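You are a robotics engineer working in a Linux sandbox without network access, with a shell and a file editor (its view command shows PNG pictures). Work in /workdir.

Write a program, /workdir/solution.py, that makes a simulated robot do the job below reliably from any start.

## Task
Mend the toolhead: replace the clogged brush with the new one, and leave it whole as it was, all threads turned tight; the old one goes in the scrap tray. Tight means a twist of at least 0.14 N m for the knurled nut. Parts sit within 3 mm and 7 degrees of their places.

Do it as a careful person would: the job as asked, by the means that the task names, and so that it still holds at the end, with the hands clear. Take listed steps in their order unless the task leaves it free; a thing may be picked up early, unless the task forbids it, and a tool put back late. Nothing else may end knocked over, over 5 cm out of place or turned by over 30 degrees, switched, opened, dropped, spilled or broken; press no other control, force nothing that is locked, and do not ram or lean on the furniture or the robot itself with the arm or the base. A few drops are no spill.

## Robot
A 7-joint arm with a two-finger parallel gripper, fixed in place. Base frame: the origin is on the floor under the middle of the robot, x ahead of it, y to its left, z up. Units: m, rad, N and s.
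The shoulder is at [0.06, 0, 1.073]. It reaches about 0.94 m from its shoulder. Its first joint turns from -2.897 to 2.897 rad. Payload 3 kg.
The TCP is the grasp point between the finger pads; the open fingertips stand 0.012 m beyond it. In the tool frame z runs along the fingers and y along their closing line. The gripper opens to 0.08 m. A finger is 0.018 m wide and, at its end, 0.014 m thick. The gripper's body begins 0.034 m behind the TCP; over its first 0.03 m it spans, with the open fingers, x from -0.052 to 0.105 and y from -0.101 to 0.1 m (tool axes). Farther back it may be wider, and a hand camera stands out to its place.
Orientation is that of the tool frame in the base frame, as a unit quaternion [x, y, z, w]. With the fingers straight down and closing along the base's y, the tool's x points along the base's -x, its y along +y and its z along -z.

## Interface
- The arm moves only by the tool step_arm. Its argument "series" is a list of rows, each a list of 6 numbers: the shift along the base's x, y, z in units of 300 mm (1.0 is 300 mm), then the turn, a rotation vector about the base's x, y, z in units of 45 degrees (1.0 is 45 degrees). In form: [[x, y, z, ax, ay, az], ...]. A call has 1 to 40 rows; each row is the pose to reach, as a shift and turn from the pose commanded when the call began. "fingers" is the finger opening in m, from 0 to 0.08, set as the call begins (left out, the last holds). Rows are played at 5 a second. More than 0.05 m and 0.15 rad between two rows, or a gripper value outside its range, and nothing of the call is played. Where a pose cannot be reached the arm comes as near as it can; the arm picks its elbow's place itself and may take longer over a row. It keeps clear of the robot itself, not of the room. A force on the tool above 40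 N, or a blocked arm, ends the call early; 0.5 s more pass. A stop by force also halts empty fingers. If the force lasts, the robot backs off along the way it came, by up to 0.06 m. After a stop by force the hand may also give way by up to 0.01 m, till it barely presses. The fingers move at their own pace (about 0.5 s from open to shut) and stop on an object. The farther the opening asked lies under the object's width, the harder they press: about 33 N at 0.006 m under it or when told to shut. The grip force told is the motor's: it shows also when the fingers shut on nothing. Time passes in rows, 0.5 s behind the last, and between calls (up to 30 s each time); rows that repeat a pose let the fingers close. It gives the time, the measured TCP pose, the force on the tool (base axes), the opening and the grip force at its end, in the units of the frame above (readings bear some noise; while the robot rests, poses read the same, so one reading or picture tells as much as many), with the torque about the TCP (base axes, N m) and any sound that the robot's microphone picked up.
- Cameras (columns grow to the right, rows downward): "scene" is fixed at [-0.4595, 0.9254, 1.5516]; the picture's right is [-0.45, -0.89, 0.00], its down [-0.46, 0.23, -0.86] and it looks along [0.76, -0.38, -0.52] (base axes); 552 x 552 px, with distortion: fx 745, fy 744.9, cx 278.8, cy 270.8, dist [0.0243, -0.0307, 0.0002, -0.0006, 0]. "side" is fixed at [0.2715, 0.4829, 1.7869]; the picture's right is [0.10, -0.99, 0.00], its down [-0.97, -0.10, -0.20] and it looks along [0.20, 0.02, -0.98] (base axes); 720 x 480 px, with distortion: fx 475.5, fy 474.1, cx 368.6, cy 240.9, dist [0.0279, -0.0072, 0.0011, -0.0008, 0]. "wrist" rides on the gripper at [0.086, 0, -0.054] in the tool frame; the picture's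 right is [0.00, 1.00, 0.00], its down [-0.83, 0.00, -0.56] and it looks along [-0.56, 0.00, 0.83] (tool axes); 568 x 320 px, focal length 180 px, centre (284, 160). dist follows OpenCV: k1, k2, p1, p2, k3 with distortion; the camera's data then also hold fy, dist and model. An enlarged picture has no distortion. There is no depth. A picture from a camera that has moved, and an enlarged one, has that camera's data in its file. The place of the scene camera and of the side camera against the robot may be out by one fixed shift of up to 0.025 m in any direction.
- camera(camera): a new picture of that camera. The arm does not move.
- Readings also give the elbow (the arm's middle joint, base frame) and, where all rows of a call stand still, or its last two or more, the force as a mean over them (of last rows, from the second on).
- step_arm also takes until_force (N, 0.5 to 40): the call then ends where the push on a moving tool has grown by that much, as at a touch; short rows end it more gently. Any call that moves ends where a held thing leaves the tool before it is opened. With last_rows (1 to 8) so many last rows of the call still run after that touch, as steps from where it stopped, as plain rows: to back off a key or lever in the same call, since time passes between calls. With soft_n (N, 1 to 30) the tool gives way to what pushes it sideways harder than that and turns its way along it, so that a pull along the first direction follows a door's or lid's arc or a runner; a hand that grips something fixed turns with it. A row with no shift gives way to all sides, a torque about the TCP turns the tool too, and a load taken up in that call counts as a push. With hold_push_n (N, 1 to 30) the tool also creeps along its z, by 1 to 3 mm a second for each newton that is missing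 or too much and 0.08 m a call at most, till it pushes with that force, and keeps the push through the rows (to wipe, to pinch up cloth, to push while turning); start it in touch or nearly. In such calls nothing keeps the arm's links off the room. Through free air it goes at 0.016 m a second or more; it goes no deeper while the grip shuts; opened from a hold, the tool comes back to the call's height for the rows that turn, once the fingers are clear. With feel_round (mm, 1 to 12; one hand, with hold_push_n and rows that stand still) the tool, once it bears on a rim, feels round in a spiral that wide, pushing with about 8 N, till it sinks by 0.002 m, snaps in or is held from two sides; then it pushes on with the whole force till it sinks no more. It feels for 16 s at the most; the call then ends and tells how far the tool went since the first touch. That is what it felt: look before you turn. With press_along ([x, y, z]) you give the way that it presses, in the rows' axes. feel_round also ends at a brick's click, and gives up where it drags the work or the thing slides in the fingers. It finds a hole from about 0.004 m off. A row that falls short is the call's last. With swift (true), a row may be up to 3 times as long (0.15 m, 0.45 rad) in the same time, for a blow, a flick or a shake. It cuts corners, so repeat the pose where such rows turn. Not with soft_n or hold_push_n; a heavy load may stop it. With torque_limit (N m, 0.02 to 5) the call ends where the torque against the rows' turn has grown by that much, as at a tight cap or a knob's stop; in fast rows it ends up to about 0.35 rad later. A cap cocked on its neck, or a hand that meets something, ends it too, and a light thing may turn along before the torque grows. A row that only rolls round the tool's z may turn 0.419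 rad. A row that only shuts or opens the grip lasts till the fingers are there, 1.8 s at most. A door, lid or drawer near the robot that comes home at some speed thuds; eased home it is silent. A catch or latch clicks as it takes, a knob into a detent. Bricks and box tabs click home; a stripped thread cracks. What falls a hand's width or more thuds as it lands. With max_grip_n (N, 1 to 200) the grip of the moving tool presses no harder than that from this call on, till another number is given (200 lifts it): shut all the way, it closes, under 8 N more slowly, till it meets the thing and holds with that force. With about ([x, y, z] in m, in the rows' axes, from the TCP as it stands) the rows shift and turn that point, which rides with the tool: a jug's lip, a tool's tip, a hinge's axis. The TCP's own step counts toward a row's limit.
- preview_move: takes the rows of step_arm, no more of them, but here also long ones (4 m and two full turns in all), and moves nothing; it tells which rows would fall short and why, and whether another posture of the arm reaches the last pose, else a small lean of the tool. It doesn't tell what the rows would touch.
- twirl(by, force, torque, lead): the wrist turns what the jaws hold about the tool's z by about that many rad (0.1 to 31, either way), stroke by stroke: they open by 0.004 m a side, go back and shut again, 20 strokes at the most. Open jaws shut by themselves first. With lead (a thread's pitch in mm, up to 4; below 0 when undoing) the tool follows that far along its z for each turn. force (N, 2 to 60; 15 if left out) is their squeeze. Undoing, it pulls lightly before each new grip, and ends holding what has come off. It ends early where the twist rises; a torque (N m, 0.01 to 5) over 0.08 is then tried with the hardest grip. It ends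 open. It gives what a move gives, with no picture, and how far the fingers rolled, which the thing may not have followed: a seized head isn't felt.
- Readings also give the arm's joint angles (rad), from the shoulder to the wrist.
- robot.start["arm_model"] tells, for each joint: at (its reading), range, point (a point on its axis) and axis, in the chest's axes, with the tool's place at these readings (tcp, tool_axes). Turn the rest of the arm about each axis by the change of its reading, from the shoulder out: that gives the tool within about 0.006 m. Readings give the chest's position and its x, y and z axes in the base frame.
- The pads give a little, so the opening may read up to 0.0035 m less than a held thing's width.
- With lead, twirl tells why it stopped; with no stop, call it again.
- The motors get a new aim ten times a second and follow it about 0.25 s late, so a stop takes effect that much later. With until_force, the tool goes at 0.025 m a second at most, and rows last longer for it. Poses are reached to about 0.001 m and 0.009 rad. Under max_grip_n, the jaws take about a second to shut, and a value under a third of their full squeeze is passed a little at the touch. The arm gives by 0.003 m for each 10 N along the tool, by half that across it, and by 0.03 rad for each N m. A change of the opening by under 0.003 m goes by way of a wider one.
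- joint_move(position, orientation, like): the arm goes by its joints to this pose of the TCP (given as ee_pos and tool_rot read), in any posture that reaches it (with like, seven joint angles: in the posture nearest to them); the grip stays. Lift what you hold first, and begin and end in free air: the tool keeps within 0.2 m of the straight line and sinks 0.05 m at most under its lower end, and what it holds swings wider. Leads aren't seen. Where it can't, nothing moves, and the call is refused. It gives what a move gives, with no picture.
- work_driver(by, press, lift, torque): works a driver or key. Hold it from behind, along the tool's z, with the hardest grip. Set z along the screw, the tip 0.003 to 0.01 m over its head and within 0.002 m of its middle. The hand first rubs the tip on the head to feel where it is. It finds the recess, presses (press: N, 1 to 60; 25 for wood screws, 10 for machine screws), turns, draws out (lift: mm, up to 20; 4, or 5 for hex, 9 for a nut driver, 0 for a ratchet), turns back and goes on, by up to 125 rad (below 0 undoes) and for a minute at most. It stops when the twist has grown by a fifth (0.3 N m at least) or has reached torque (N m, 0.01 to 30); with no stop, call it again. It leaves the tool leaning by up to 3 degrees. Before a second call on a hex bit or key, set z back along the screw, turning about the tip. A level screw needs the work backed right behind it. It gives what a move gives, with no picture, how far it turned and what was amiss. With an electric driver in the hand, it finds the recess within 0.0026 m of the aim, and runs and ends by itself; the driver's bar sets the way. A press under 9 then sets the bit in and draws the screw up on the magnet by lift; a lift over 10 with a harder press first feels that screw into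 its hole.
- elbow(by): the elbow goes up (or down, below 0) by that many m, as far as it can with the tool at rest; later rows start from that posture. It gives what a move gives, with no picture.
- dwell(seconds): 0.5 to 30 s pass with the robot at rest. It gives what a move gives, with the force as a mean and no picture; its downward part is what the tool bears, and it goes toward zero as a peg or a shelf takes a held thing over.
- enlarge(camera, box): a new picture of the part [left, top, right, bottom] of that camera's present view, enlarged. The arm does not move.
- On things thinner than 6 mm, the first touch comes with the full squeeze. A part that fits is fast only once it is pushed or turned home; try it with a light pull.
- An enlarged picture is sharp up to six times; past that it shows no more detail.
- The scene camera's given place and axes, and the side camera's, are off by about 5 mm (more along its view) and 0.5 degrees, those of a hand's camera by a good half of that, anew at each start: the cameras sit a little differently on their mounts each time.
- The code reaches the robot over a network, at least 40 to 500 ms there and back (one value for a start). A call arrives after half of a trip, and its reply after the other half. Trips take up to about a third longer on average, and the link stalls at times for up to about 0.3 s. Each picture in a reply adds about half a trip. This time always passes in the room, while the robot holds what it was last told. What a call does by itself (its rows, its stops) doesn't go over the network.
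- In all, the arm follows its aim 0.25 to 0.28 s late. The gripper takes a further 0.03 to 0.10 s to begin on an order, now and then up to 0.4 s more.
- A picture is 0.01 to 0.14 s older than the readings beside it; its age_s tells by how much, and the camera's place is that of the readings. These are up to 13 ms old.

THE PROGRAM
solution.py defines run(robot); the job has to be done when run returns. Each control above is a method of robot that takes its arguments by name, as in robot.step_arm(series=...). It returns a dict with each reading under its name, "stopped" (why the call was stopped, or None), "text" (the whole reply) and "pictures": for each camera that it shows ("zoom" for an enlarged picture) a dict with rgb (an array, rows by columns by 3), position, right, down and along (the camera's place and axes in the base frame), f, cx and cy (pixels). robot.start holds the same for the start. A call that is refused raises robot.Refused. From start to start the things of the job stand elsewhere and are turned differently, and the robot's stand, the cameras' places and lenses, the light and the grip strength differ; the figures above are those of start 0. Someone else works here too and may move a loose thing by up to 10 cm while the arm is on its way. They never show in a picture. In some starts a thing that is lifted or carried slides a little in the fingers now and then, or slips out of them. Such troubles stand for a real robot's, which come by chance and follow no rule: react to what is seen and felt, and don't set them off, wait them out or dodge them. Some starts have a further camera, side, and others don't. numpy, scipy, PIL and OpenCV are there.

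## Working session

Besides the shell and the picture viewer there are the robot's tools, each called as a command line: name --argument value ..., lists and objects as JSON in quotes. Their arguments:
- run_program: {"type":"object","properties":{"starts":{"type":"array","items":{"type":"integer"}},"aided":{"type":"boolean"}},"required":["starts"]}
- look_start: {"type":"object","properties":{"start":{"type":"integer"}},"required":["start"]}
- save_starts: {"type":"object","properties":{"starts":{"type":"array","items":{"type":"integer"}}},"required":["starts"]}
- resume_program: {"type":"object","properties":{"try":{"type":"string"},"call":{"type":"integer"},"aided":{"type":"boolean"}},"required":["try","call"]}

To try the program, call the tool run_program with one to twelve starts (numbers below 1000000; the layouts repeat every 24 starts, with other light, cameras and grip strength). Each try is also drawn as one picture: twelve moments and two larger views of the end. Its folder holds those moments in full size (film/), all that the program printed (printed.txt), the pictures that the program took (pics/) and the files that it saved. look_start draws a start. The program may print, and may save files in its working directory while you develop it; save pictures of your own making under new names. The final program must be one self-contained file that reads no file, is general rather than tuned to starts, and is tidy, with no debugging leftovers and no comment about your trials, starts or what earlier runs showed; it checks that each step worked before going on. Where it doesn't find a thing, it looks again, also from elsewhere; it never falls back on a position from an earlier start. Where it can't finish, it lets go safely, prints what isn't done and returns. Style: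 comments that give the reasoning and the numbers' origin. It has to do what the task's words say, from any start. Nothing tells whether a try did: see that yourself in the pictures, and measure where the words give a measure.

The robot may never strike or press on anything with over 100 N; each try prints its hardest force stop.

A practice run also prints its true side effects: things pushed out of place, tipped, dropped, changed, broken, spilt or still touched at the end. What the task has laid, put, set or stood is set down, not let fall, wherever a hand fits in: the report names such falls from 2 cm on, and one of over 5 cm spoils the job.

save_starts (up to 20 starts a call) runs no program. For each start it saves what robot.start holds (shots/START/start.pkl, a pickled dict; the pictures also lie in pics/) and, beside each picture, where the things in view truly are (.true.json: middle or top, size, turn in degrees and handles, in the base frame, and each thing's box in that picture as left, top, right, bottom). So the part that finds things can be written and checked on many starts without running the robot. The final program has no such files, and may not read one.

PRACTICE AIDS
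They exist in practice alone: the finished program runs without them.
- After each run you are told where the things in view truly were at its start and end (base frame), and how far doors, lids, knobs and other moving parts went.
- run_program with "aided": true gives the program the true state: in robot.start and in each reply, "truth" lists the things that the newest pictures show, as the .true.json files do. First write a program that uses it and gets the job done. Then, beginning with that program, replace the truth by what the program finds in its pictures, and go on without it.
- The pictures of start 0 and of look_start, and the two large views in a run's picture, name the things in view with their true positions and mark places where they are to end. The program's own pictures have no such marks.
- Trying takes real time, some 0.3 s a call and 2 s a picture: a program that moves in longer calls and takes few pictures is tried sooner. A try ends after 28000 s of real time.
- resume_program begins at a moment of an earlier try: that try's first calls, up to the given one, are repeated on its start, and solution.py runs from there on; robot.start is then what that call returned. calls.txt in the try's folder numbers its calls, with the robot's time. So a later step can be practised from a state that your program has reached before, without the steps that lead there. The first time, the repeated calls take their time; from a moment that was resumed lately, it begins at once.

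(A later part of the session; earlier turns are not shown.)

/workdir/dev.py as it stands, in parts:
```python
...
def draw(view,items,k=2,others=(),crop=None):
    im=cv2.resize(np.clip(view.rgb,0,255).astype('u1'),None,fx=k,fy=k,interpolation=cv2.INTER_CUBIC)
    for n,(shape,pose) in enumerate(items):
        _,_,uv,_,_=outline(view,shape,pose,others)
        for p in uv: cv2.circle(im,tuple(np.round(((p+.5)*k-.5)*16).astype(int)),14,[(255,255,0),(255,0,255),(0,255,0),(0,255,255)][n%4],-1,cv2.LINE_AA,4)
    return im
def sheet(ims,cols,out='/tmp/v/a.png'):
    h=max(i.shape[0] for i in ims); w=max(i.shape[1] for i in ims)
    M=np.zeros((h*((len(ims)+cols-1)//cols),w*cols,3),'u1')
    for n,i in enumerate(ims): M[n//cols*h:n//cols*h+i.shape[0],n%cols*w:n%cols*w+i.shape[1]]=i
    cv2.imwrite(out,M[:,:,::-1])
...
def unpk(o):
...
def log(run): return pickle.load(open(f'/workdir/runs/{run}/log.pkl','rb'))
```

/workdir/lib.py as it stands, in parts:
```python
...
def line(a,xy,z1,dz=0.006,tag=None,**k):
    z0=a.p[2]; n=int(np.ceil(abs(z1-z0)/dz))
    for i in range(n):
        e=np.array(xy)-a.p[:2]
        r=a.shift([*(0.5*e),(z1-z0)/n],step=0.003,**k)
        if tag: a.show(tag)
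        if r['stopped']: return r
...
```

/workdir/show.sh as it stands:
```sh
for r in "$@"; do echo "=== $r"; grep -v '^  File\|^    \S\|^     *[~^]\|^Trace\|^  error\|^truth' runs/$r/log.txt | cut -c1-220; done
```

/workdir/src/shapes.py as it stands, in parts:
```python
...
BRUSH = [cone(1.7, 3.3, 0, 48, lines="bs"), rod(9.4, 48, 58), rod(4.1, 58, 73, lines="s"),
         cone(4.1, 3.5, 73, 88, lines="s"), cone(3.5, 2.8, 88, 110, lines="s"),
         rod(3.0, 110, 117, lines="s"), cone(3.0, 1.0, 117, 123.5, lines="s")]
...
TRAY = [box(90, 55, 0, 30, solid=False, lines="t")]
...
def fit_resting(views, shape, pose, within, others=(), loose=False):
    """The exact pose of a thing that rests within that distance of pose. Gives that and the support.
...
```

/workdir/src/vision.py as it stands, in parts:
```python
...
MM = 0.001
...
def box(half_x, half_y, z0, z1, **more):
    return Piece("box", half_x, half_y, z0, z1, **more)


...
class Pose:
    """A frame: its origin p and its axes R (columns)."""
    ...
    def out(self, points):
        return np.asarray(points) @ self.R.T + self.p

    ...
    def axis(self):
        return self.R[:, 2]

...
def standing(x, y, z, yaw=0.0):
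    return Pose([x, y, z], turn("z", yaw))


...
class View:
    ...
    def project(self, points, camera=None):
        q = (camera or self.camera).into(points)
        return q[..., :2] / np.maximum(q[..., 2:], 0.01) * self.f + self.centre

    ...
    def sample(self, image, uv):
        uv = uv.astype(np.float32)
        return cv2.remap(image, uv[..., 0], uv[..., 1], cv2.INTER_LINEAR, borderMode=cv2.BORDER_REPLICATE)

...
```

```bash
cd /workdir; bash show.sh 024_start1; ls runs/024_start1
```

```text
=== 024_start1
key 0.675 -0.127 /workdir/runs/024_start1 []
== look_round call 0 t 0 real 0 cpu 1 
== cap_off call 20 t 50 real 79 cpu 27 
  #22 at [0.4749 0.6151 0.88  ] yaw 201 (rel 145) tilt 0 slack 0.061
  #23 measure cap ok sup 0.61  d=[ 0.   0.2 -0. ] err [1.  0.3 0.4] tilt 0/0
  #29 shut ['cap'] w 0.0434 [ 0.0003 -0.      0.0844]
   #30 step_arm p=[0.4755, 0.615, 0.8856] w=0.0434/40.0 F=[-0.2, 0.3, -0.3]  {'heard': 'pop'}
   #31 dwell p=[0.4755, 0.615, 0.8855] w=0.0434/40.0 F=[0.28, 0.03, -0.34]  
== park cap call 37 t 79 real 119 cpu 28 
  #39 at [0.7349 0.24   0.8254] yaw 185 (rel 165) tilt -0 slack 0.085
  #40 held cap sup 0.59 dfoot=[-1.6  0.1 -0.3] swing 0.002 side 0.001 err [ 0.7  0.3 -0.2] tilt 0/0
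  #45 held cap sup 0.59 dfoot=[ 0.1 -0.  -0.1] swing 0.002 side 0.002 err [ 1.1 -0.7  0.3] tilt 0/0
   #48 step_arm p=[0.736, 0.2398, 0.825] w=0.0434/40.7 F=[-1.3, -0.1, 0.5] stopped in row 1: TOUCH 
   #49 step_arm p=[0.736, 0.2398, 0.825] w=0.0434/39.9 F=[-0.5, -1.0, 1.2] stopped in row 1: TOUCH 
  #49 lowered cap off [-0.4 -0.4 -0. ]
  #52 measure cap ok sup 0.49  d=[ 1.  -0.7 -0. ] err [ 1.  -0.7  1.4] tilt 0/0
== nut_off call 52 t 106 real 173 cpu 31 
  #56 at [0.4749 0.6151 0.8635] yaw -29 (rel -85) tilt 0 slack 0.061
  #57 measure nut ok sup 0.86  d=[-0.6  0.3  0. ] err [0.3 0.5 1. ] tilt 0/0
  #65 shut ['nut'] w 0.0310 [ 0.0007 -0.      0.0501]
   #68 dwell p=[0.475, 0.6151, 0.8688] w=0.0310/39.7 F=[-0.2, 0.55, -2.16]  
   #69 step_arm p=[0.4747, 0.6149, 0.8645] w=0.0310/40.1 F=[-0.2, 0.6, 0.3] stopped in row 1: TOUCH 
   #70 step_arm p=[0.4753, 0.6156, 0.8645] w=0.0310/39.6 F=[-0.4, -0.3, 1.0] stopped in row 1: TOUCH 
  #74 shut ['nut'] w 0.0313 [0.0003 0.     0.0495]
   #77 dwell p=[0.4752, 0.6152, 0.8696] w=0.0312/39.5 F=[-1.18, 0.21, -2.1]  
   #78 step_arm p=[0.4752, 0.616, 0.8652] w=0.0312/40.1 F=[-0.7, 0.0, 0.8] stopped in row 1: TOUCH 
  #86 shut ['nut'] w 0.0312 [-0.0005  0.      0.0491]
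   #89 dwell p=[0.4746, 0.6154, 0.8709] w=0.0312/39.5 F=[-0.15, 0.24, -2.36]  
  #95 shut ['nut'] w 0.0309 [ 0.0002 -0.      0.0468]
   #98 dwell p=[0.4757, 0.616, 0.8688] w=0.0308/40.0 F=[-1.77, 1.02, -2.67]  
  #104 shut ['nut'] w 0.0317 [-0.0005  0.      0.0467]
   #107 dwell p=[0.4752, 0.6156, 0.8703] w=0.0317/39.8 F=[-0.02, 0.07, -0.5]  
== park nut call 112 t 270 real 545 cpu 32 
  #114 at [0.5155 0.4802 0.7877] yaw 202 (rel 155) tilt 0 slack 0.136
  #115 held nut sup 0.82 dfoot=[ 0.4  0.2 -0.5] swing 0.013 side -0.000 err [ 1.  -0.1  0.9] tilt 1/1
  #121 held nut sup 0.85 dfoot=[ 0.2  0.  -0.2] swing 0.001 side -0.000 err [ 1.2 -0.1  1.3] tilt 0/0
   #123 step_arm p=[0.5153, 0.4798, 0.7878] w=0.0317/39.9 F=[0.4, 0.0, -0.7] stopped in row 1: TOUCH 
   #124 step_arm p=[0.5152, 0.4799, 0.7878] w=0.0317/39.6 F=[0.1, -0.4, 0.5] stopped in row 1: TOUCH 
  #124 lowered nut off [ 0.9 -0.1  0.7]
  #127 measure nut ok sup 0.88  d=[ 1.3 -0.1 -0. ] err [ 1.3 -0.1  1. ] tilt 0/0
== take buffer call 127 t 293 real 584 cpu 34 
  #131 at [0.4749 0.6151 0.841 ] yaw 201 (rel 145) tilt 50 slack 0.152
  #132 measure sleeve ok sup 0.83 col 0.75 d=[-0.8 -1.3 -0. ] err [ 0.1 -1.2  0.9] tilt 0/0
  #142 shut ['buffer', 'sleeve'] w 0.0204 [-0.0092 -0.      0.0077]
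== rings_on call 147 t 318 real 616 cpu 35 
  #149 at [0.2986 0.7679 0.815 ] yaw 198 (rel 125) tilt 50 slack 0.058
  #150 measure new brush ok sup 0.84  d=[-0.5  0.3 -0. ] err [1.  0.2 0.8] tilt 0/0
  #151 held buffer sup 0.87 dfoot=[-0.7  0.2 -0.9] swing 0.033 side 0.000 err [ 0.3 -0.6 -0.1] tilt 2/0
  #156 held buffer sup 0.86 dfoot=[-1.  -0.   0.3] swing 0.004 side 0.002 err [-0.3 -0.8 -1. ] tilt 0/2
   #168 step_arm p=[0.2997, 0.7689, 0.8152] w=0.0204/39.7 F=[-0.1, 0.5, 0.5] stopped in row 1: TOUCH 
   #169 step_arm p=[0.2994, 0.7688, 0.8152] w=0.0204/40.2 F=[-0.6, -1.0, 0.5] stopped in row 1: TOUCH 
  #169 lowered buffer off [ 0.3  0.  -0.8]
  #175 measure buffer ok sup 0.85 col 0.72 d=[ 2.6  0.2 -0. ] err [ 1.6 -0.6  0.9] tilt 0/0
  #176 measure sleeve ok sup 0.83 col 0.98 d=[ 2.5 -1.  -0. ] err [ 1.5 -1.8  0.9] tilt 0/0
== take old brush call 176 t 355 real 680 cpu 38 
  #180 at [0.4749 0.6151 0.861 ] yaw 121 (rel 65) tilt -45 slack 0.104
  #181 measure old brush ok sup 0.66  d=[ 1.4 -3.5  0. ] err [ 2.3 -2.3  0.8] tilt 0/0
  #194 shut ['old brush'] w 0.0067 [0.0638 0.     0.0643]
== into_tray call 201 t 386 real 718 cpu 40 
  #202 held old brush sup 0.69 dfoot=[-6.2 -0.1  5.6] swing 0.094 side 0.000 err [ 1.4 -1.4  0.2] tilt 5/1
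  #206 at [0.6752 0.443  0.762 ] yaw 139 (rel 103) tilt 41 slack 0.046
  #207 measure tray ok sup 0.78  d=[-1.8  1.3 -0. ] err [-0.2  0.5  1. ] tilt 0/0
  #208 held old brush sup 0.59 dfoot=[-0.6 -0.   2.3] swing -0.013 side 0.000 err [ 0.9 -0.8 -2.2] tilt 81/85
  #218 measure tray ok sup 0.63  d=[-1.5  3.3  0. ] err [-2.7  3.7  1. ] tilt 0/0
  #223 measure old brush ok sup 0.62  d=[-2.1 -2.6 -0. ] err [ 0.5 -2.1  2.4] tilt 96/96
== take new brush call 223 t 419 real 774 cpu 43 
  #225 at [0.298  0.7682 0.844 ] yaw 208 (rel 135) tilt 17 slack 0.037
  #226 measure new brush ok sup 0.65  d=[1.9 0.9 0. ] err [0.9 0.1 0.8] tilt 0/0
  #239 shut ['new brush', 'buffer', 'sleeve'] w 0.0061 [-0.03   -0.      0.0947]
== brush_in call 247 t 455 real 827 cpu 46 
  #250 at [0.4755 0.6155 0.8704] yaw 211 (rel 155) tilt 17 slack 0.112
  #251 measure dock ok sup 0.86  d=[-0.1 -0.1 -0. ] err [ 0.8 -1.   1. ] tilt 0/0
  #252 held new brush sup 0.64 dfoot=[-1.3  0.3 -0. ] swing 0.003 side -0.002 err [ 1.1 -0.1 -0. ] tilt 0/0
  #256 held new brush sup 0.67 dfoot=[ 0.  -0.   0.3] swing -0.002 side -0.001 err [ 1.2 -0.3  0.1] tilt 0/0
   #266 step_arm p=[0.4765, 0.616, 0.8707] w=0.0061/39.9 F=[0.0, -1.1, 1.0] stopped in row 1: TOUCH 
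   #267 step_arm p=[0.4764, 0.6159, 0.8707] w=0.0061/40.2 F=[-0.3, -0.9, 0.5] stopped in row 1: TOUCH 
  #267 lowered new brush off [ 0.8 -0.4 -0.3]
  #270 measure new brush ok sup 0.62  d=[ 0.6 -0.1  0. ] err [ 0.5 -0.1  0.8] tilt 0/0
  #271 measure buffer ok sup 0.65 col 0.96 d=[ 1.2 -0.7  0. ] err [ 0.1 -0.7  0.9] tilt 0/0
  #272 measure sleeve ok sup 0.88 col 0.94 d=[ 1.4 -0.4 -0. ] err [1.2 0.6 0.9] tilt 0/0
== take nut call 272 t 481 real 884 cpu 49 
  #275 at [0.5163 0.4799 0.787 ] yaw 201 (rel 155) tilt 0 slack 0.135
  #276 measure nut ok sup 0.86  d=[ 0.4 -0.2 -0. ] err [ 1.7 -0.2  1. ] tilt 0/0
  #286 shut ['nut'] w 0.0316 [-0.0003 -0.      0.0458]
== nut_on call 294 t 515 real 915 cpu 51 
  #297 at [0.4749 0.6151 0.8588] yaw 201 (rel 145) tilt 0 slack 0.062
  #298 measure dock ok sup 0.87  d=[ 0.1  0.1 -0. ] err [0.9 0.2 1. ] tilt 0/0
  #299 held nut sup 0.81 dfoot=[-1.1  0.3 -0.8] swing 0.005 side -0.002 err [ 1.6 -0.1  1. ] tilt 1/0
   #315 step_arm p=[0.4755, 0.6163, 0.864] w=0.0316/40.3 F=[-1.7, -0.4, 0.1] stopped in row 1: TOUCH 
  #316 lowered nut off [-0.  -0.1  0.6]
== tighten call 318 t 538 real 949 cpu 52 
  #321 at [0.4749 0.6152 0.8635] yaw 102 (rel 46) tilt 0 slack 0.061
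  #322 measure nut ok sup 0.85  d=[-0.1 -0.  -0. ] err [0.8 0.2 1.5] tilt 0/0
   #328 twirl p=[0.4745, 0.615, 0.8623] w=0.0482/0.0 F=[-0.08, -0.19, 0.05]  {'fingers rolled': 7.505, 'strokes': 4}
   #330 twirl p=[0.473, 0.615, 0.8605] w=0.0480/0.0 F=[-0.01, 0.1, -0.03]  {'fingers rolled': 7.505, 'strokes': 4}
   #334 twirl p=[0.4739, 0.6151, 0.862] w=0.0483/0.1 F=[0.15, -0.03, 0.13] the twist at the wrist rose to the torque asked for {'fingers rolled': 6.824, 'strokes': 5}
  #340 locate nut ok sup 0.78  d=[-0.1  0.  -6.1] err [0.8 0.2 0.4] tilt 0/0
== take cap call 340 t 670 real 1138 cpu 54 
  #343 glance moved=True {}
  #346 at [0.736  0.2393 0.826 ] yaw -6 (rel -25) tilt 0 slack 0.085
  #347 measure cap ok sup 0.42  d=[-0.9  0.6 -0. ] err [ 0.1 -0.1  1.4] tilt 0/0
  #358 shut ['cap'] w 0.0434 [-0.0004 -0.      0.0847]
== cap_on call 366 t 708 real 1192 cpu 58 
  #368 at [0.4745 0.6152 0.8797] yaw -9 (rel -65) tilt 0 slack 0.061
  #369 measure dock ok sup 0.99  d=[-0.3  0.   0. ] err [0.6 0.2 1. ] tilt 0/0
  #370 held cap sup 0.69 dfoot=[ 0.3 -0.1  0. ] swing 0.003 side 0.004 err [ 0.3 -0.3  0.7] tilt 0/0
   #387 step_arm p=[0.4746, 0.615, 0.8867] w=0.0434/40.4 F=[-0.3, 0.3, -0.5] stopped in row 1: TOUCH 
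   #388 step_arm p=[0.4741, 0.615, 0.8811] w=0.0434/39.9 F=[-0.7, 0.8, -0.3] stopped in row 1: TOUCH 
   #389 step_arm p=[0.4744, 0.6153, 0.8811] w=0.0434/39.6 F=[0.6, 0.4, 0.4] stopped in row 1: TOUCH 
  #389 lowered cap off [-0.2 -0.2  1.4]
   #390 step_arm p=[0.4743, 0.6155, 0.88] w=0.0434/40.2 F=[-1.5, -0.7, 0.5] stopped in row 7: TOUCH {'heard': 'snap'}
   #392 dwell p=[0.4747, 0.6154, 0.8839] w=0.0434/40.4 F=[-0.58, 0.5, -2.64]  
  #396 measure cap ok sup 0.66  d=[-0.4  0.  -0. ] err [0.2 0.2 0.4] tilt 0/0
== last_look call 396 t 744 real 1258 cpu 61 
  #400 measure tray ok sup 0.47  d=[ 1.4  1.4 -0. ] err [ 0.9 -0.1  1. ] tilt 0/0
  #401 measure old brush ok sup 0.66  d=[-4.6  5.8  0. ] err [-0.7 -1.4  2.4] tilt 96/96
== end call 401 t 749 real 1266 cpu 62 
The toolhead is mended, and the old brush is in the tray.
real 1268.141284942627
calls.txt
film
film.png
log.pkl
log.txt
pics
printed.txt
sheet0.jpg
sheet1.jpg
sheet2.jpg
solution.py
```

```bash
cd /workdir && bash show.sh 024_start2 | grep -v "TOUCH\|dwell" | awk '!seen[$0]++' | cut -c1-190 | head -90
```

```text
=== 024_start2
key 0.711 -0.022 /workdir/runs/024_start2 []
== look_round call 0 t 0 real 0 cpu 1 
== cap_off call 20 t 58 real 88 cpu 30 
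  #23 at [0.439  0.5091 0.8794] yaw 198 (rel 145) tilt 0 slack 0.168
  #24 measure cap ok sup 0.60  d=[ 0.4  0.2 -0. ] err [ 1.5  0.3 -0.3] tilt 0/0
  #31 shut ['cap'] w 0.0436 [ 0.0003 -0.      0.085 ]
   #32 step_arm p=[0.4394, 0.5091, 0.8856] w=0.0436/24.8 F=[-0.1, -0.1, -0.8]  {'heard': 'pop'}
== park cap call 38 t 92 real 148 cpu 32 
   #39 step_arm p=[0.2531, 0.6229, 1.0075] w=0.0001/19.8 F=[0.1, -0.3, 1.2] stopped in row 13: the held thing left the tool {'heard': 'thud'}
Trouble: a part slipped from the fingers
== find cap call 41 t 100 real 160 cpu 33 lost ['cap']
  #43 glance moved=False {'cap': 'err [-37.3 -19.  214.7] tilt 0/90'}
  #45 glance moved=False {'cap': 'err [-37.3 -19.  214.7] tilt 0/90'}
  #45 guesses cap [([0.45, 0.495, 0.765], 'err [ 157.  -146.1    3.4] tilt 90/90')]
  #50 locate cap NO sup 0.23  d=[ 152.4  -93.7 -165.1] err [ 150.  -154.5   -4.3] tilt 90/90
  #53 glance moved=False {'cap': 'err [-37.3 -19.  214.7] tilt 0/90'}
  #55 glance moved=False {'cap': 'err [-37.3 -19.  214.7] tilt 0/90'}
  #55 guesses cap [([0.295, 0.64, 0.762], 'err [ 2.  -1.1  0.4] tilt 90/90')]
  #60 locate cap ok sup 0.54  d=[  70.2  -24.4 -161.7] err [ 0.2 -0.1 -1. ] tilt 90/90
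== nut_off call 60 t 194 real 286 cpu 84 
  #62 at [0.439  0.5091 0.8629] yaw -32 (rel -85) tilt 0 slack 0.168
  #63 measure nut ok sup 0.85  d=[-0.8 -0.  -0. ] err [0.2 0.  0.4] tilt 0/0
  #73 shut ['nut'] w 0.0311 [ 0.0003 -0.      0.0503]
  #82 shut ['nut'] w 0.0314 [ 0.0007 -0.      0.0492]
  #91 shut ['nut'] w 0.0317 [-0.0001  0.      0.0482]
  #100 shut ['nut'] w 0.0310 [-0.0005  0.      0.047 ]
  #112 shut ['nut'] w 0.0316 [ 0.0002 -0.      0.0457]
== park nut call 120 t 367 real 686 cpu 85 
  #122 at [0.1597 0.6897 0.7861] yaw 217 (rel 135) tilt 0 slack 0.101
  #123 held nut sup 0.91 dfoot=[0.1 0.  0. ] swing 0.025 side -0.002 err [ 0.8 -0.   0.5] tilt 1/1
  #131 held nut sup 0.88 dfoot=[ 0.2  0.  -0.2] swing 0.000 side -0.003 err [0.9 0.6 0.8] tilt 0/1
  #137 lowered nut off [ 0.7 -0.3  0.8]
  #140 measure nut ok sup 0.84  d=[-6.2  8.8  0. ] err [0.8 0.7 0.4] tilt 0/0
== take buffer call 140 t 401 real 746 cpu 89 
  #143 at [0.439  0.5091 0.8404] yaw 218 (rel 165) tilt 50 slack 0.264
  #144 measure sleeve ok sup 0.81 col 0.79 d=[ 0.7  0.  -0. ] err [ 0.8 -0.9  0.2] tilt 0/0
  #155 shut ['buffer', 'sleeve'] w 0.0206 [-0.0093  0.      0.0072]
== rings_on call 160 t 433 real 786 cpu 90 
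  #162 at [0.4072 0.6968 0.8141] yaw 219 (rel 155) tilt 50 slack 0.117
  #163 measure new brush ok sup 0.86  d=[-0.4 -0.6 -0. ] err [ 0.5 -0.2  0.1] tilt 0/0
  #164 held buffer sup 0.80 dfoot=[-0.6  0.  -0.4] swing 0.037 side -0.000 err [ 0.2 -0.6 -0.8] tilt 2/0
  #168 held buffer sup 0.82 dfoot=[ 0.1 -0.   0. ] swing -0.003 side -0.001 err [ 0.3 -0.1 -0.5] tilt 0/2
  #181 lowered buffer off [-0.2  0.  -0.3]
  #185 measure buffer ok sup 0.94 col 0.91 d=[ 1.1 -0.6 -0. ] err [ 0.6 -0.7  0.2] tilt 0/0
  #186 measure sleeve ok sup 0.78 col 0.95 d=[ 1.4 -1.7 -0. ] err [ 0.9 -1.8  0.2] tilt 0/0
== take old brush call 186 t 470 real 848 cpu 93 
  #189 at [0.439  0.5091 0.8604] yaw 108 (rel 55) tilt -45 slack 0.229
  #190 measure old brush ok sup 0.65  d=[ 1.7 -1.4 -0. ] err [ 1.7 -1.4  0.1] tilt 0/0
  #200 shut ['old brush'] w 0.0076 [0.0627 0.     0.064 ]
== into_tray call 207 t 503 real 876 cpu 95 
  #208 held old brush sup 0.71 dfoot=[ 0.1 -0.1 -0.3] swing -0.004 side 0.001 err [ 1.2 -2.3 -0.5] tilt 0/0
  #212 at [0.5859 0.3779 0.7616] yaw -8 (rel -43) tilt 35 slack 0.045
  #213 measure tray ok sup 0.80  d=[ 0.8  0.1 -0. ] err [ 0.6 -0.4  0.4] tilt 0/0
  #214 held old brush sup 0.66 dfoot=[-6.7  0.1  7. ] swing 0.100 side -0.000 err [-0.1  0.3 -1.2] tilt 74/80
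  #225 measure tray ok sup 0.58  d=[ 2.1 -0.2  0. ] err [ 3.8 -0.6  0.4] tilt 0/0
  #230 measure old brush ok sup 0.56  d=[ 6.6 -2.9 -0. ] err [ 0.4 -1.3  1.8] tilt 96/96
== take new brush call 230 t 545 real 921 cpu 98 
  #232 at [0.4065 0.6958 0.8434] yaw 209 (rel 145) tilt 32 slack 0.098
  #233 measure new brush ok sup 0.43  d=[-3.   3.6  0. ] err [-2.5  2.5  0.1] tilt 0/0
  #247 shut ['new brush', 'buffer'] w 0.0066 [-0.0519 -0.      0.0837]
== brush_in call 255 t 587 real 963 cpu 101 
  #258 at [0.4396 0.5093 0.8689] yaw 208 (rel 155) tilt 31 slack 0.249
  #259 measure dock ok sup 0.99  d=[-0.  -0.2 -0. ] err [ 0.  -0.2  0.4] tilt 0/0
  #260 held new brush sup 0.57 dfoot=[-3.2  0.1  4.8] swing 0.002 side -0.001 err [-0.6 -0.7 -6.8] tilt 0/1
  #265 held new brush sup 0.56 dfoot=[-0.  -0.1  0.1] swing 0.000 side -0.001 err [-1.2 -1.  -6.2] tilt 0/0
Trouble: the new brush finds nothing to rest on
== brush_in call 283 t 626 real 1037 cpu 104 
  #286 at [0.4395 0.509  0.8748] yaw 208 (rel 155) tilt 32 slack 0.251
  #287 measure dock ok sup 0.99  d=[ 0.  -0.1 -0. ] err [ 0.  -0.2  0.4] tilt 0/0
  #288 held new brush sup 0.54 dfoot=[-0.3 -0.1  0.1] swing 0.002 side 0.000 err [-0.6 -0.5 -6.6] tilt 0/0
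  #293 held new brush sup 0.53 dfoot=[-19.   -0.1  -8.3] swing 0.221 side 0.001 err [ -7.   -3.7 -10.4] tilt 13/0
  #304 held new brush sup 0.66 dfoot=[12.5 -0.4 -1.4] swing -0.018 side 0.003 err [ 1.4  0.9 -3.4] tilt 1/12
  #310 held new brush sup 0.68 dfoot=[-3.2 -0.  -1. ] swing 0.030 side 0.002 err [-2.6 -0.8 -5.8] tilt 2/18
  #317 lowered new brush off [ 0.5 -1.2 -4.1]
  #321 measure new brush NO sup 0.14  d=[ 1.5 -3.8  0. ] err [121.6  80.   83.1] tilt 0/92
  #322 measure buffer NO sup 0.17  d=[ 2.6 -5.4 -0. ] err [84.6 63.4 84.2] tilt 0/90
== find new brush call 322 t 677 real 1132 cpu 108 lost ['new brush', 'buffer']
  #327 guesses new brush [([0.665, 0.405, 0.75], 'err [346.  -20.1   0.8] tilt 90/92')]
  #332 locate new brush NO sup 0.22  d=[ 277.2 -115.   -20.5] err [338.5 -12.9   5.3] tilt 86/92
  #337 guesses new brush [([0.61, 0.42, 0.754], 'err [291.   -5.1   4.8] tilt 90/92')]
  #342 locate new brush NO sup 0.28  d=[ 221.3 -100.1  -14.6] err [282.8   3.4   8.3] tilt 89/92
  #348 guesses new brush [([0.545, 0.695, 0.75], 'err [226.  269.9   0.8] tilt 90/92')]
  #354 locate new brush ok sup 0.40  d=[153.5 165.6 -22.8] err [217.9 276.1   0.3] tilt 88/92
== find buffer call 354 t 848 real 1661 cpu 515 lost ['buffer']
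  #359 guesses buffer [([0.62, 0.42, 0.751], 'err [263.  -20.1   0.9] tilt 90/90')]
  #363 locate buffer NO sup 0.33  d=[174.1 -99.4 -72.4] err [257.8 -25.    6.1] tilt 88/90
  #368 guesses buffer [([0.605, 0.425, 0.755], 'err [248.  -15.1   4.9] tilt 90/90')]
  #373 locate buffer NO sup 0.38  d=[161.8 -95.  -70.3] err [245.7 -20.7   8. ] tilt 91/90
  #380 glance moved=True {}
```

View /workdir/runs/024_start2/film.png

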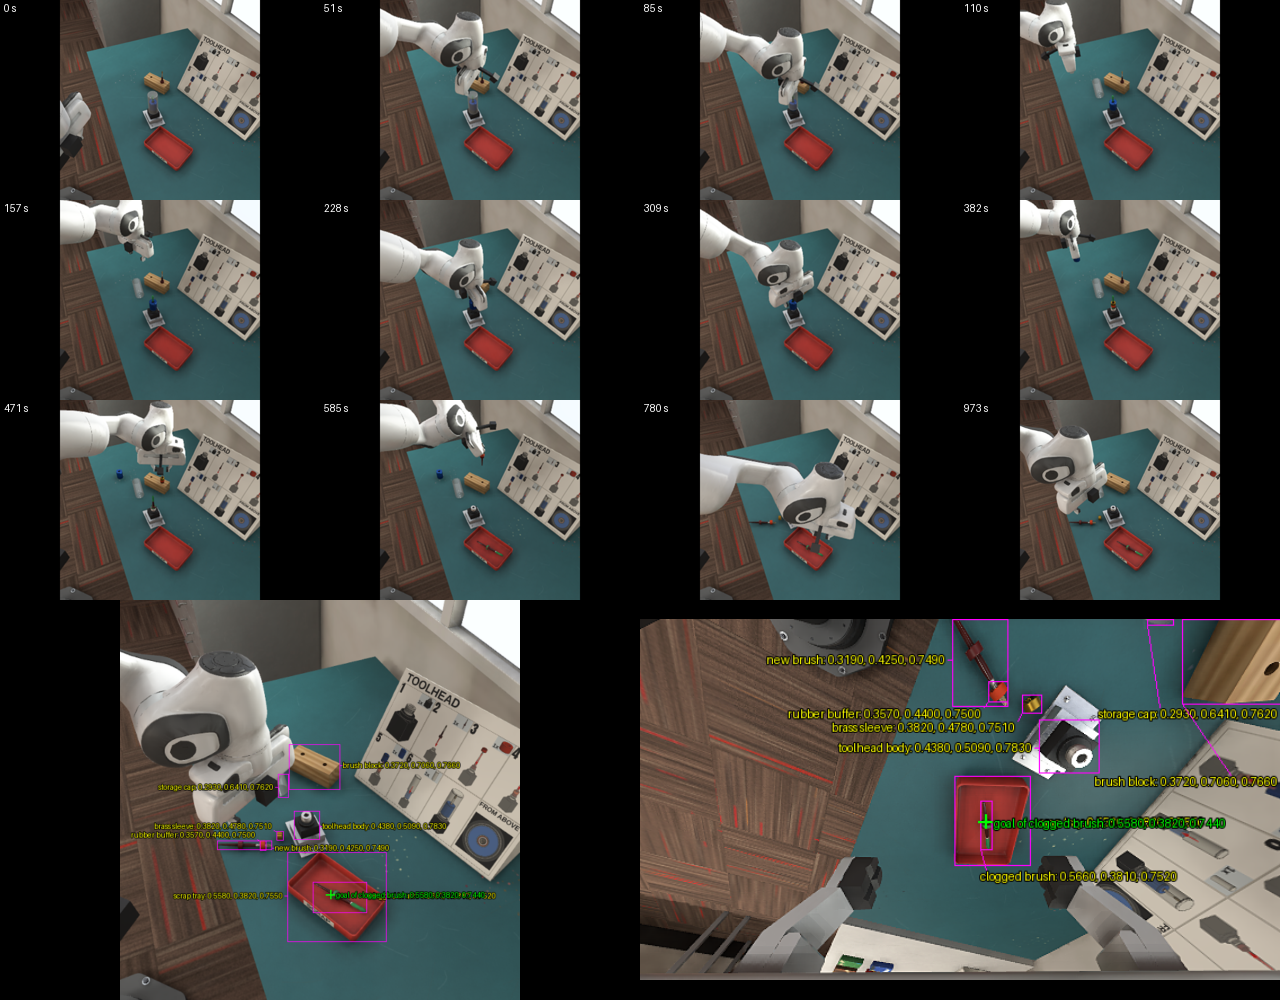

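```bash
cd /workdir && ls runs/024_start2/sheet* && bash show.sh 024_start2 | tail -32 | cut -c1-200 | awk '!seen[$0]++' | head -20;  bash show.sh 024_start7 | grep -v "TOUCH\|dwell" | sed -n '/take new brush/,$p' | head -24
```

```text
runs/024_start2/sheet0.jpg
runs/024_start2/sheet1.jpg
runs/024_start2/sheet2.jpg
runs/024_start2/sheet3.jpg
  #380 glance moved=True {}
  #380 guesses buffer [([0.465, 0.36, 0.755], 'err [108.  -80.1   4.9] tilt 90/90')]
  #385 locate buffer ok sup 0.43 col 0.87 d=[  29.8 -155.4  -73.8] err [113.6 -81.1   4.6] tilt 90/90
== take new brush call 385 t 953 real 1757 cpu 541 
Trouble: the place is out of reach
== take new brush call 386 t 956 real 1758 cpu 541 
== take new brush call 387 t 958 real 1759 cpu 541 
== take new brush call 388 t 959 real 1760 cpu 541 
== take new brush call 389 t 960 real 1761 cpu 541 
== take new brush call 390 t 961 real 1762 cpu 541 
== take new brush call 391 t 963 real 1763 cpu 541 
== take new brush call 392 t 964 real 1764 cpu 541 
== take new brush call 393 t 965 real 1765 cpu 541 
== take new brush call 394 t 966 real 1766 cpu 541 
== take new brush call 395 t 967 real 1767 cpu 541 
== take new brush call 396 t 968 real 1768 cpu 541 
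== take new brush call 397 t 970 real 1768 cpu 541 
Stopping: too many tries
Not done: the new brush is not fitted; the buffer is not fitted; the sleeve is not fitted; the nut is not fitted; the cap is not fitted
real 1770.9823422431946
== take new brush call 255 t 558 real 969 cpu 85 
  #259 at [0.578  0.6279 0.8436] yaw 225 (rel 175) tilt 32 slack 0.076
  #260 measure new brush NO sup 0.34  d=[4.  3.3 0. ] err [2.9 3.3 0.3] tilt 0/0
Trouble: the new brush is not where it should be
== find new brush call 261 t 571 real 980 cpu 87 lost ['new brush']
  #267 guesses new brush [([0.79, 0.535, 0.75], 'err [211.1 -93.2 -56. ] tilt 90/0'), ([0.579, 0.628, 0.806], 'err [ 0.  -0.2  0.3] tilt 0/0')]
  #271 locate new brush ok sup 0.45  d=[ 261.7 -134.2    2.2] err [216.8 -90.8 -59. ] tilt 90/0
== take new brush call 271 t 624 real 1101 cpu 173 
Trouble: the place is out of reach
== take new brush call 272 t 628 real 1104 cpu 173 
Trouble: the place is out of reach
== take new brush call 273 t 630 real 1105 cpu 173 
Trouble: the place is out of reach
== take new brush call 274 t 631 real 1106 cpu 173 
Trouble: the place is out of reach
== take new brush call 275 t 632 real 1106 cpu 173 
Trouble: the place is out of reach
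== take new brush call 276 t 633 real 1107 cpu 173 
Trouble: the place is out of reach
== take new brush call 277 t 634 real 1108 cpu 173 
Trouble: the place is out of reach
== take new brush call 278 t 635 real 1108 cpu 173 
Trouble: the place is out of reach
== take new brush call 279 t 636 real 1109 cpu 173 
```

View /workdir/runs/024_start2/sheet1.jpg

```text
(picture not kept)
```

```bash
cd /workdir; grep -l "left the tool" runs/*/log.txt runs/*/printed.txt runs/*/calls.txt 2>/dev/null; grep -h "left the tool" runs/*/log.txt | cut -c1-200; for r in runs/023* runs/024*; do echo $r $(tail -1 $r/log.txt); done; grep -h "glance moved=True" -r runs/*/log.txt | wc -l;  grep "glance moved=True" -r runs/*/log.txt | cut -c1-150
```

```text
runs/021_start2/log.txt
runs/024_start2/log.txt
runs/021_start2/printed.txt
   #37 step_arm p=[0.4382, 0.5089, 0.9504] w=0.0000/18.4 F=[0.6, -1.1, 0.5] stopped in row 1: the held thing left the tool 
<run_path>.Slipped: stopped in row 1: the held thing left the tool; the commanded pose is now the measured one
   #39 step_arm p=[0.2531, 0.6229, 1.0075] w=0.0001/19.8 F=[0.1, -0.3, 1.2] stopped in row 13: the held thing left the tool {'heard': 'thud'}
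runs/023_start0 real 1274.5463094711304
runs/023_start10 real 1275.0685360431671
runs/023_start11 real 1242.2150449752808
runs/023_start25 real 995.9964346885681
runs/023_start26 real 842.1976943016052
runs/023_start3 real 1211.9236314296722
runs/023_start4 real 1013.008495092392
runs/023_start5 real 1418.8776071071625
runs/023_start6 real 1398.4250218868256
runs/023_start7 real 1346.330863237381
runs/023_start8 real 1164.9873089790344
runs/023_start9 real 1327.970943927765
runs/024_start1 real 1268.141284942627
runs/024_start2 real 1770.9823422431946
runs/024_start4 real 1601.307070016861
runs/024_start7 real 1115.422465801239
10
runs/021_start3/log.txt:  #47 glance moved=True {'tray': 'err [-58.3   4.1   0. ] tilt 0'}
runs/021_start3/log.txt:  #97 glance moved=True {}
runs/023_start4/log.txt:  #22 glance moved=True {}
runs/024_start1/log.txt:  #343 glance moved=True {}
runs/024_start2/log.txt:  #380 glance moved=True {}
runs/024_start4/log.txt:  #39 glance moved=True {'block': 'err [ 11.9 -16.6   0.2] tilt 0/0'}
runs/024_start4/log.txt:  #112 glance moved=True {'tray': 'err [-1.7  6.9  0.2] tilt 0/0'}
runs/024_start4/log.txt:  #288 glance moved=True {'tray': 'err [0.1 5.1 0.2] tilt 0/0'}
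runs/024_start4/log.txt:  #317 glance moved=True {}
runs/024_start7/log.txt:  #59 glance moved=True {}
```

```bash
cd /workdir && bash show.sh 024_start4 | grep -v "TOUCH\|dwell" | sed -n '/into_tray/,/take new brush/p' | cut -c1-180; bash show.sh 024_start4 | sed -n '/last_look/,$p' | cut -c1-180
```

```text
== into_tray call 200 t 420 real 760 cpu 51 
  #201 held old brush sup 0.72 dfoot=[-1.2 -0.2  2.2] swing 0.004 side 0.001 err [-0.1  2.2 -1.3] tilt 0/0
  #206 at [0.7491 0.4427 0.7634] yaw 166 (rel 134) tilt 36 slack 0.036
  #207 measure tray ok sup 0.73  d=[ 0.  -1.7 -0. ] err [-0.4  0.7  0.2] tilt 0/0
  #208 held old brush sup 0.66 dfoot=[ 2.2  0.2 -1.7] swing -0.008 side -0.001 err [ 0.1  1.1 -1.1] tilt 81/82
  #219 measure tray NO sup 0.34  d=[ 4.2 -0.5 -0. ] err [3.7 0.2 0.2] tilt 0/0
Trouble: the tray is not where it should be
== find tray call 226 t 462 real 830 cpu 54 lost ['tray']
  #233 guesses tray [([0.775, 0.435, 0.755], 'err [-1.   1.   0.2] tilt 0/0')]
  #238 locate tray ok sup 0.54  d=[-0.2  0.4 -0. ] err [-0.6  1.1  0.2] tilt 0/0
== into_tray call 238 t 490 real 875 cpu 57 
  #239 held old brush sup 0.67 dfoot=[ 3.9 -0.2 -3.3] swing -0.048 side -0.001 err [-0.9  0.4 -0.5] tilt 47/49
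  #245 at [0.7475 0.4415 0.7612] yaw 166 (rel 134) tilt 33 slack 0.034
  #246 measure tray ok sup 0.71  d=[ 0.1  0.1 -0. ] err [-0.5  1.2  0.2] tilt 0/0
  #247 held old brush sup 0.74 dfoot=[-0.2  0.2 -0. ] swing 0.000 side -0.002 err [ 0.1  0.4 -0.5] tilt 80/81
  #260 measure tray ok sup 0.53  d=[ 0.7 -2.  -0. ] err [ 0.2 -0.8  0.2] tilt 0/0
  #266 measure old brush ok sup 0.65  d=[-4.8 -1.3  0. ] err [-0.  -0.2  1.6] tilt 96/96
== take new brush call 266 t 541 real 935 cpu 61 
== last_look call 444 t 904 real 1586 cpu 82 
  #449 measure tray ok sup 0.53  d=[0.2 3.2 0. ] err [-1.5  1.8  0.2] tilt 0/0
  #450 measure old brush ok sup 0.52  d=[ 0.8 -1.1 -0. ] err [-1.2  0.3  1.6] tilt 96/96
== end call 450 t 915 real 1599 cpu 83 
The toolhead is mended, and the old brush is in the tray.
real 1601.307070016861
```

```bash
cd /workdir && mkdir -p /tmp/v && cat > t1.py <<'EOF'
from dev import *
import glob
items=[]
for f in sorted(glob.glob('runs/024*')):
    for kind,name,d,T in log(f[5:]):
        if kind=='measure' and name=='tray':
            views,old,P,sup,others=unpk(d); items.append((views[0],P,others,T['scrap tray'],sup))
print(items[0][3])
ims=[draw(v,[(TRAY,standing(*t['centre'][:2],.74,P.yaw))],k=2,others=o) for v,P,o,t,s in items]
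print([round(i[4],2) for i in items])
sheet([ims[i] for i in (0,1,2,6)],2)
EOF
python t1.py
```

```text
{'name': 'scrap tray', 'centre': [0.695, 0.425, 0.755], 'size': [0.18, 0.11, 0.03], 'yaw': -37.0, 'tilt': 0, 'foot_top_z': [0.74, 0.77]}
[np.float64(0.78), np.float64(0.63), np.float64(0.47), np.float64(0.8), np.float64(0.58), np.float64(0.73), np.float64(0.34), np.float64(0.54), np.float64(0.71), np.float64(0.53), np.float64(0.53), np.float64(0.86), np.float64(0.67)]
```

View /tmp/v/a.png

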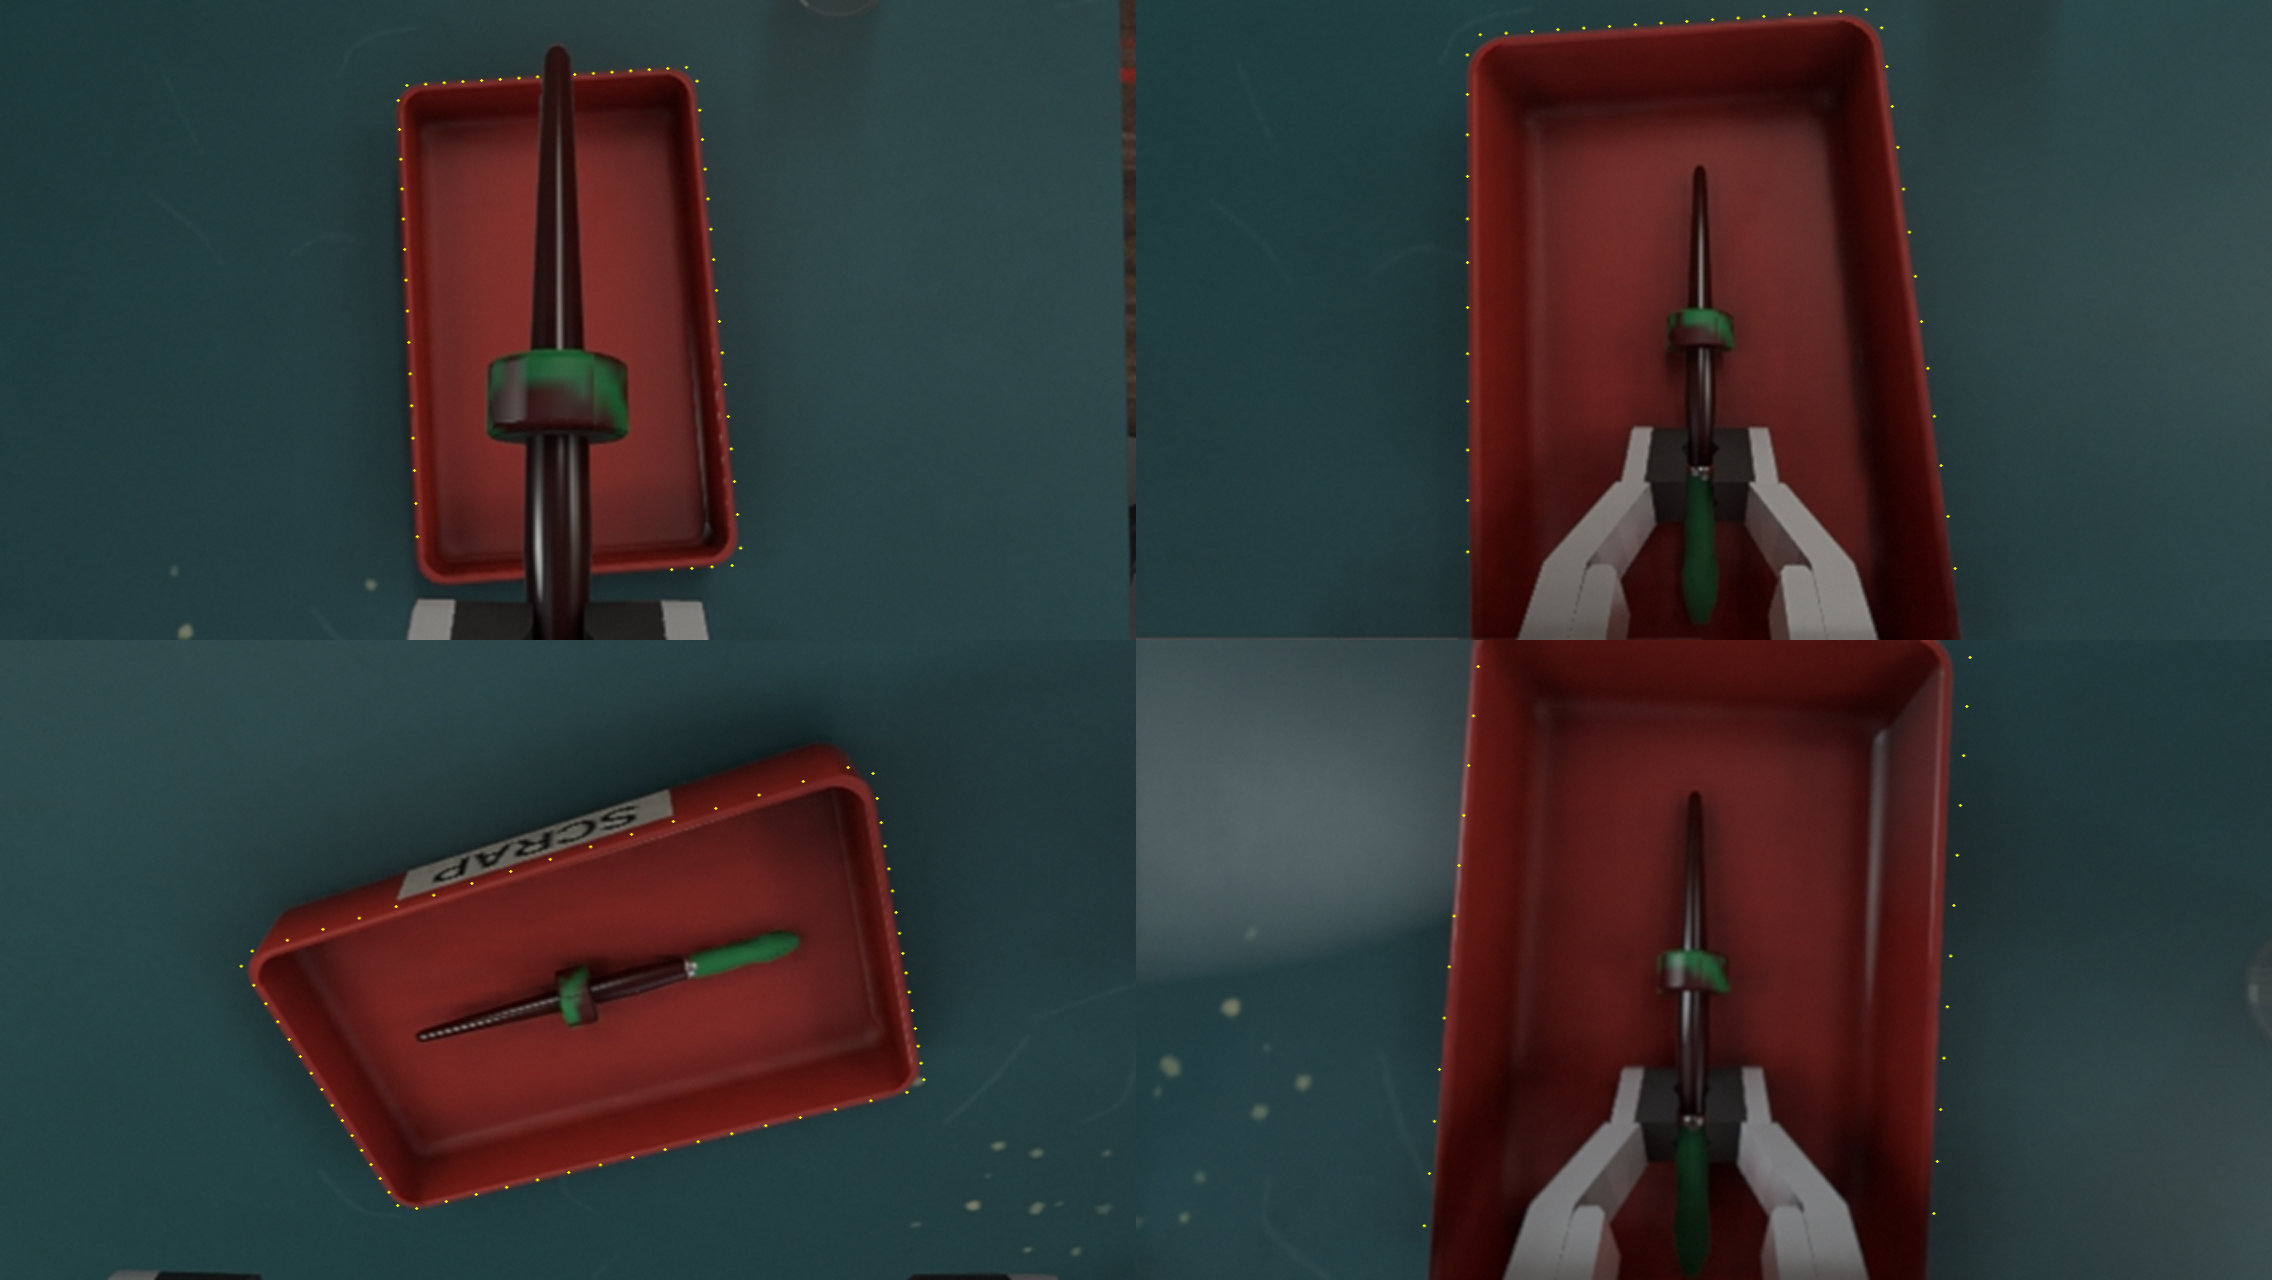

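```bash
cd /workdir && cat > t1.py <<'EOF'
from dev import *
import glob
items={}
for f in sorted(glob.glob('runs/024*')):
    for kind,name,d,T in log(f[5:]):
        if kind=='measure' and name in('tray','old brush','buffer','sleeve'):
            views,old,P,sup,others=unpk(d); items.setdefault(name,[]).append((views[0],P,others,T,sup,f))
for a,b,h in ((90,55,30),(90,55,29),(90,55,28.3),(89.7,54.7,29),(89.5,54.5,29.5),(90,55,27.7)):
    sh=[box(a,b,0,h,solid=False,lines='t')]
    print(a,b,h,np.round([fit_resting([v],sh,P,3*MM,o)[1] for v,P,o,*_ in items['tray']],2))
# unroll lying old brushes and standing new brushes
def unroll(v,P):
    ax=P.axis; side=np.cross(ax,v.camera.p-P.out([0,0,.06])); side/=np.linalg.norm(side)
    z=np.arange(-5,130,.0625)*MM; r=np.arange(-12,12,.0625)*MM
    pts=P.p+z[None,:,None]*ax+r[:,None,None]*side
    im=np.clip(v.sample(v.rgb,v.project(pts))*1.5,0,255).astype('u1')
    for k in range(0,130,10): cv2.line(im,((k+5)*16,0),((k+5)*16,25),(255,255,255),1); cv2.putText(im,str(k),((k+5)*16+3,20),0,.6,(255,255,255),1)
    for pc in BRUSH:
        for s in (1,-1): cv2.line(im,(int((pc.z0/MM+5)*16),int((12+s*pc.a/MM)*16)),(int((pc.z1/MM+5)*16),int((12+s*pc.b/MM)*16)),(255,255,0),1)
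    return im
ims=[unroll(v,P) for v,P,o,T,s,f in items['old brush'] if abs(P.axis[2])<.5][:2]
for v,P,o,T,s,f in items['sleeve']:
    c=T['new brush'].get('centre')
    if c and np.hypot(*(P.p-c)[:2])<.01 and c[2]>.82: ims.append(unroll(v,Pose([*c[:2],c[2]-.062])))
sheet(ims[:4],1)
EOF
python t1.py
```

```text
90 55 30 [0.51 0.63 0.47 0.8  0.55 0.77 0.34 0.5  0.68 0.35 0.66 0.86 0.67]
90 55 29 [0.88 0.61 0.87 0.86 0.89 0.8  0.49 0.64 0.8  0.49 0.67 0.86 0.98]
90 55 28.3 [0.86 0.99 0.86 0.88 0.92 0.87 0.94 0.68 0.88 0.91 0.83 0.87 0.73]
89.7 54.7 29 [0.86 0.83 0.9  0.84 0.98 0.79 0.86 0.73 0.74 0.83 0.83 0.51 0.98]
89.5 54.5 29.5 [0.86 0.62 0.89 0.77 0.96 0.69 0.86 0.73 0.72 0.54 0.83 0.5  0.91]
90 55 27.7 [0.86 0.99 0.82 0.82 0.63 0.8  0.82 0.72 0.66 0.82 0.83 0.63 0.73]
```

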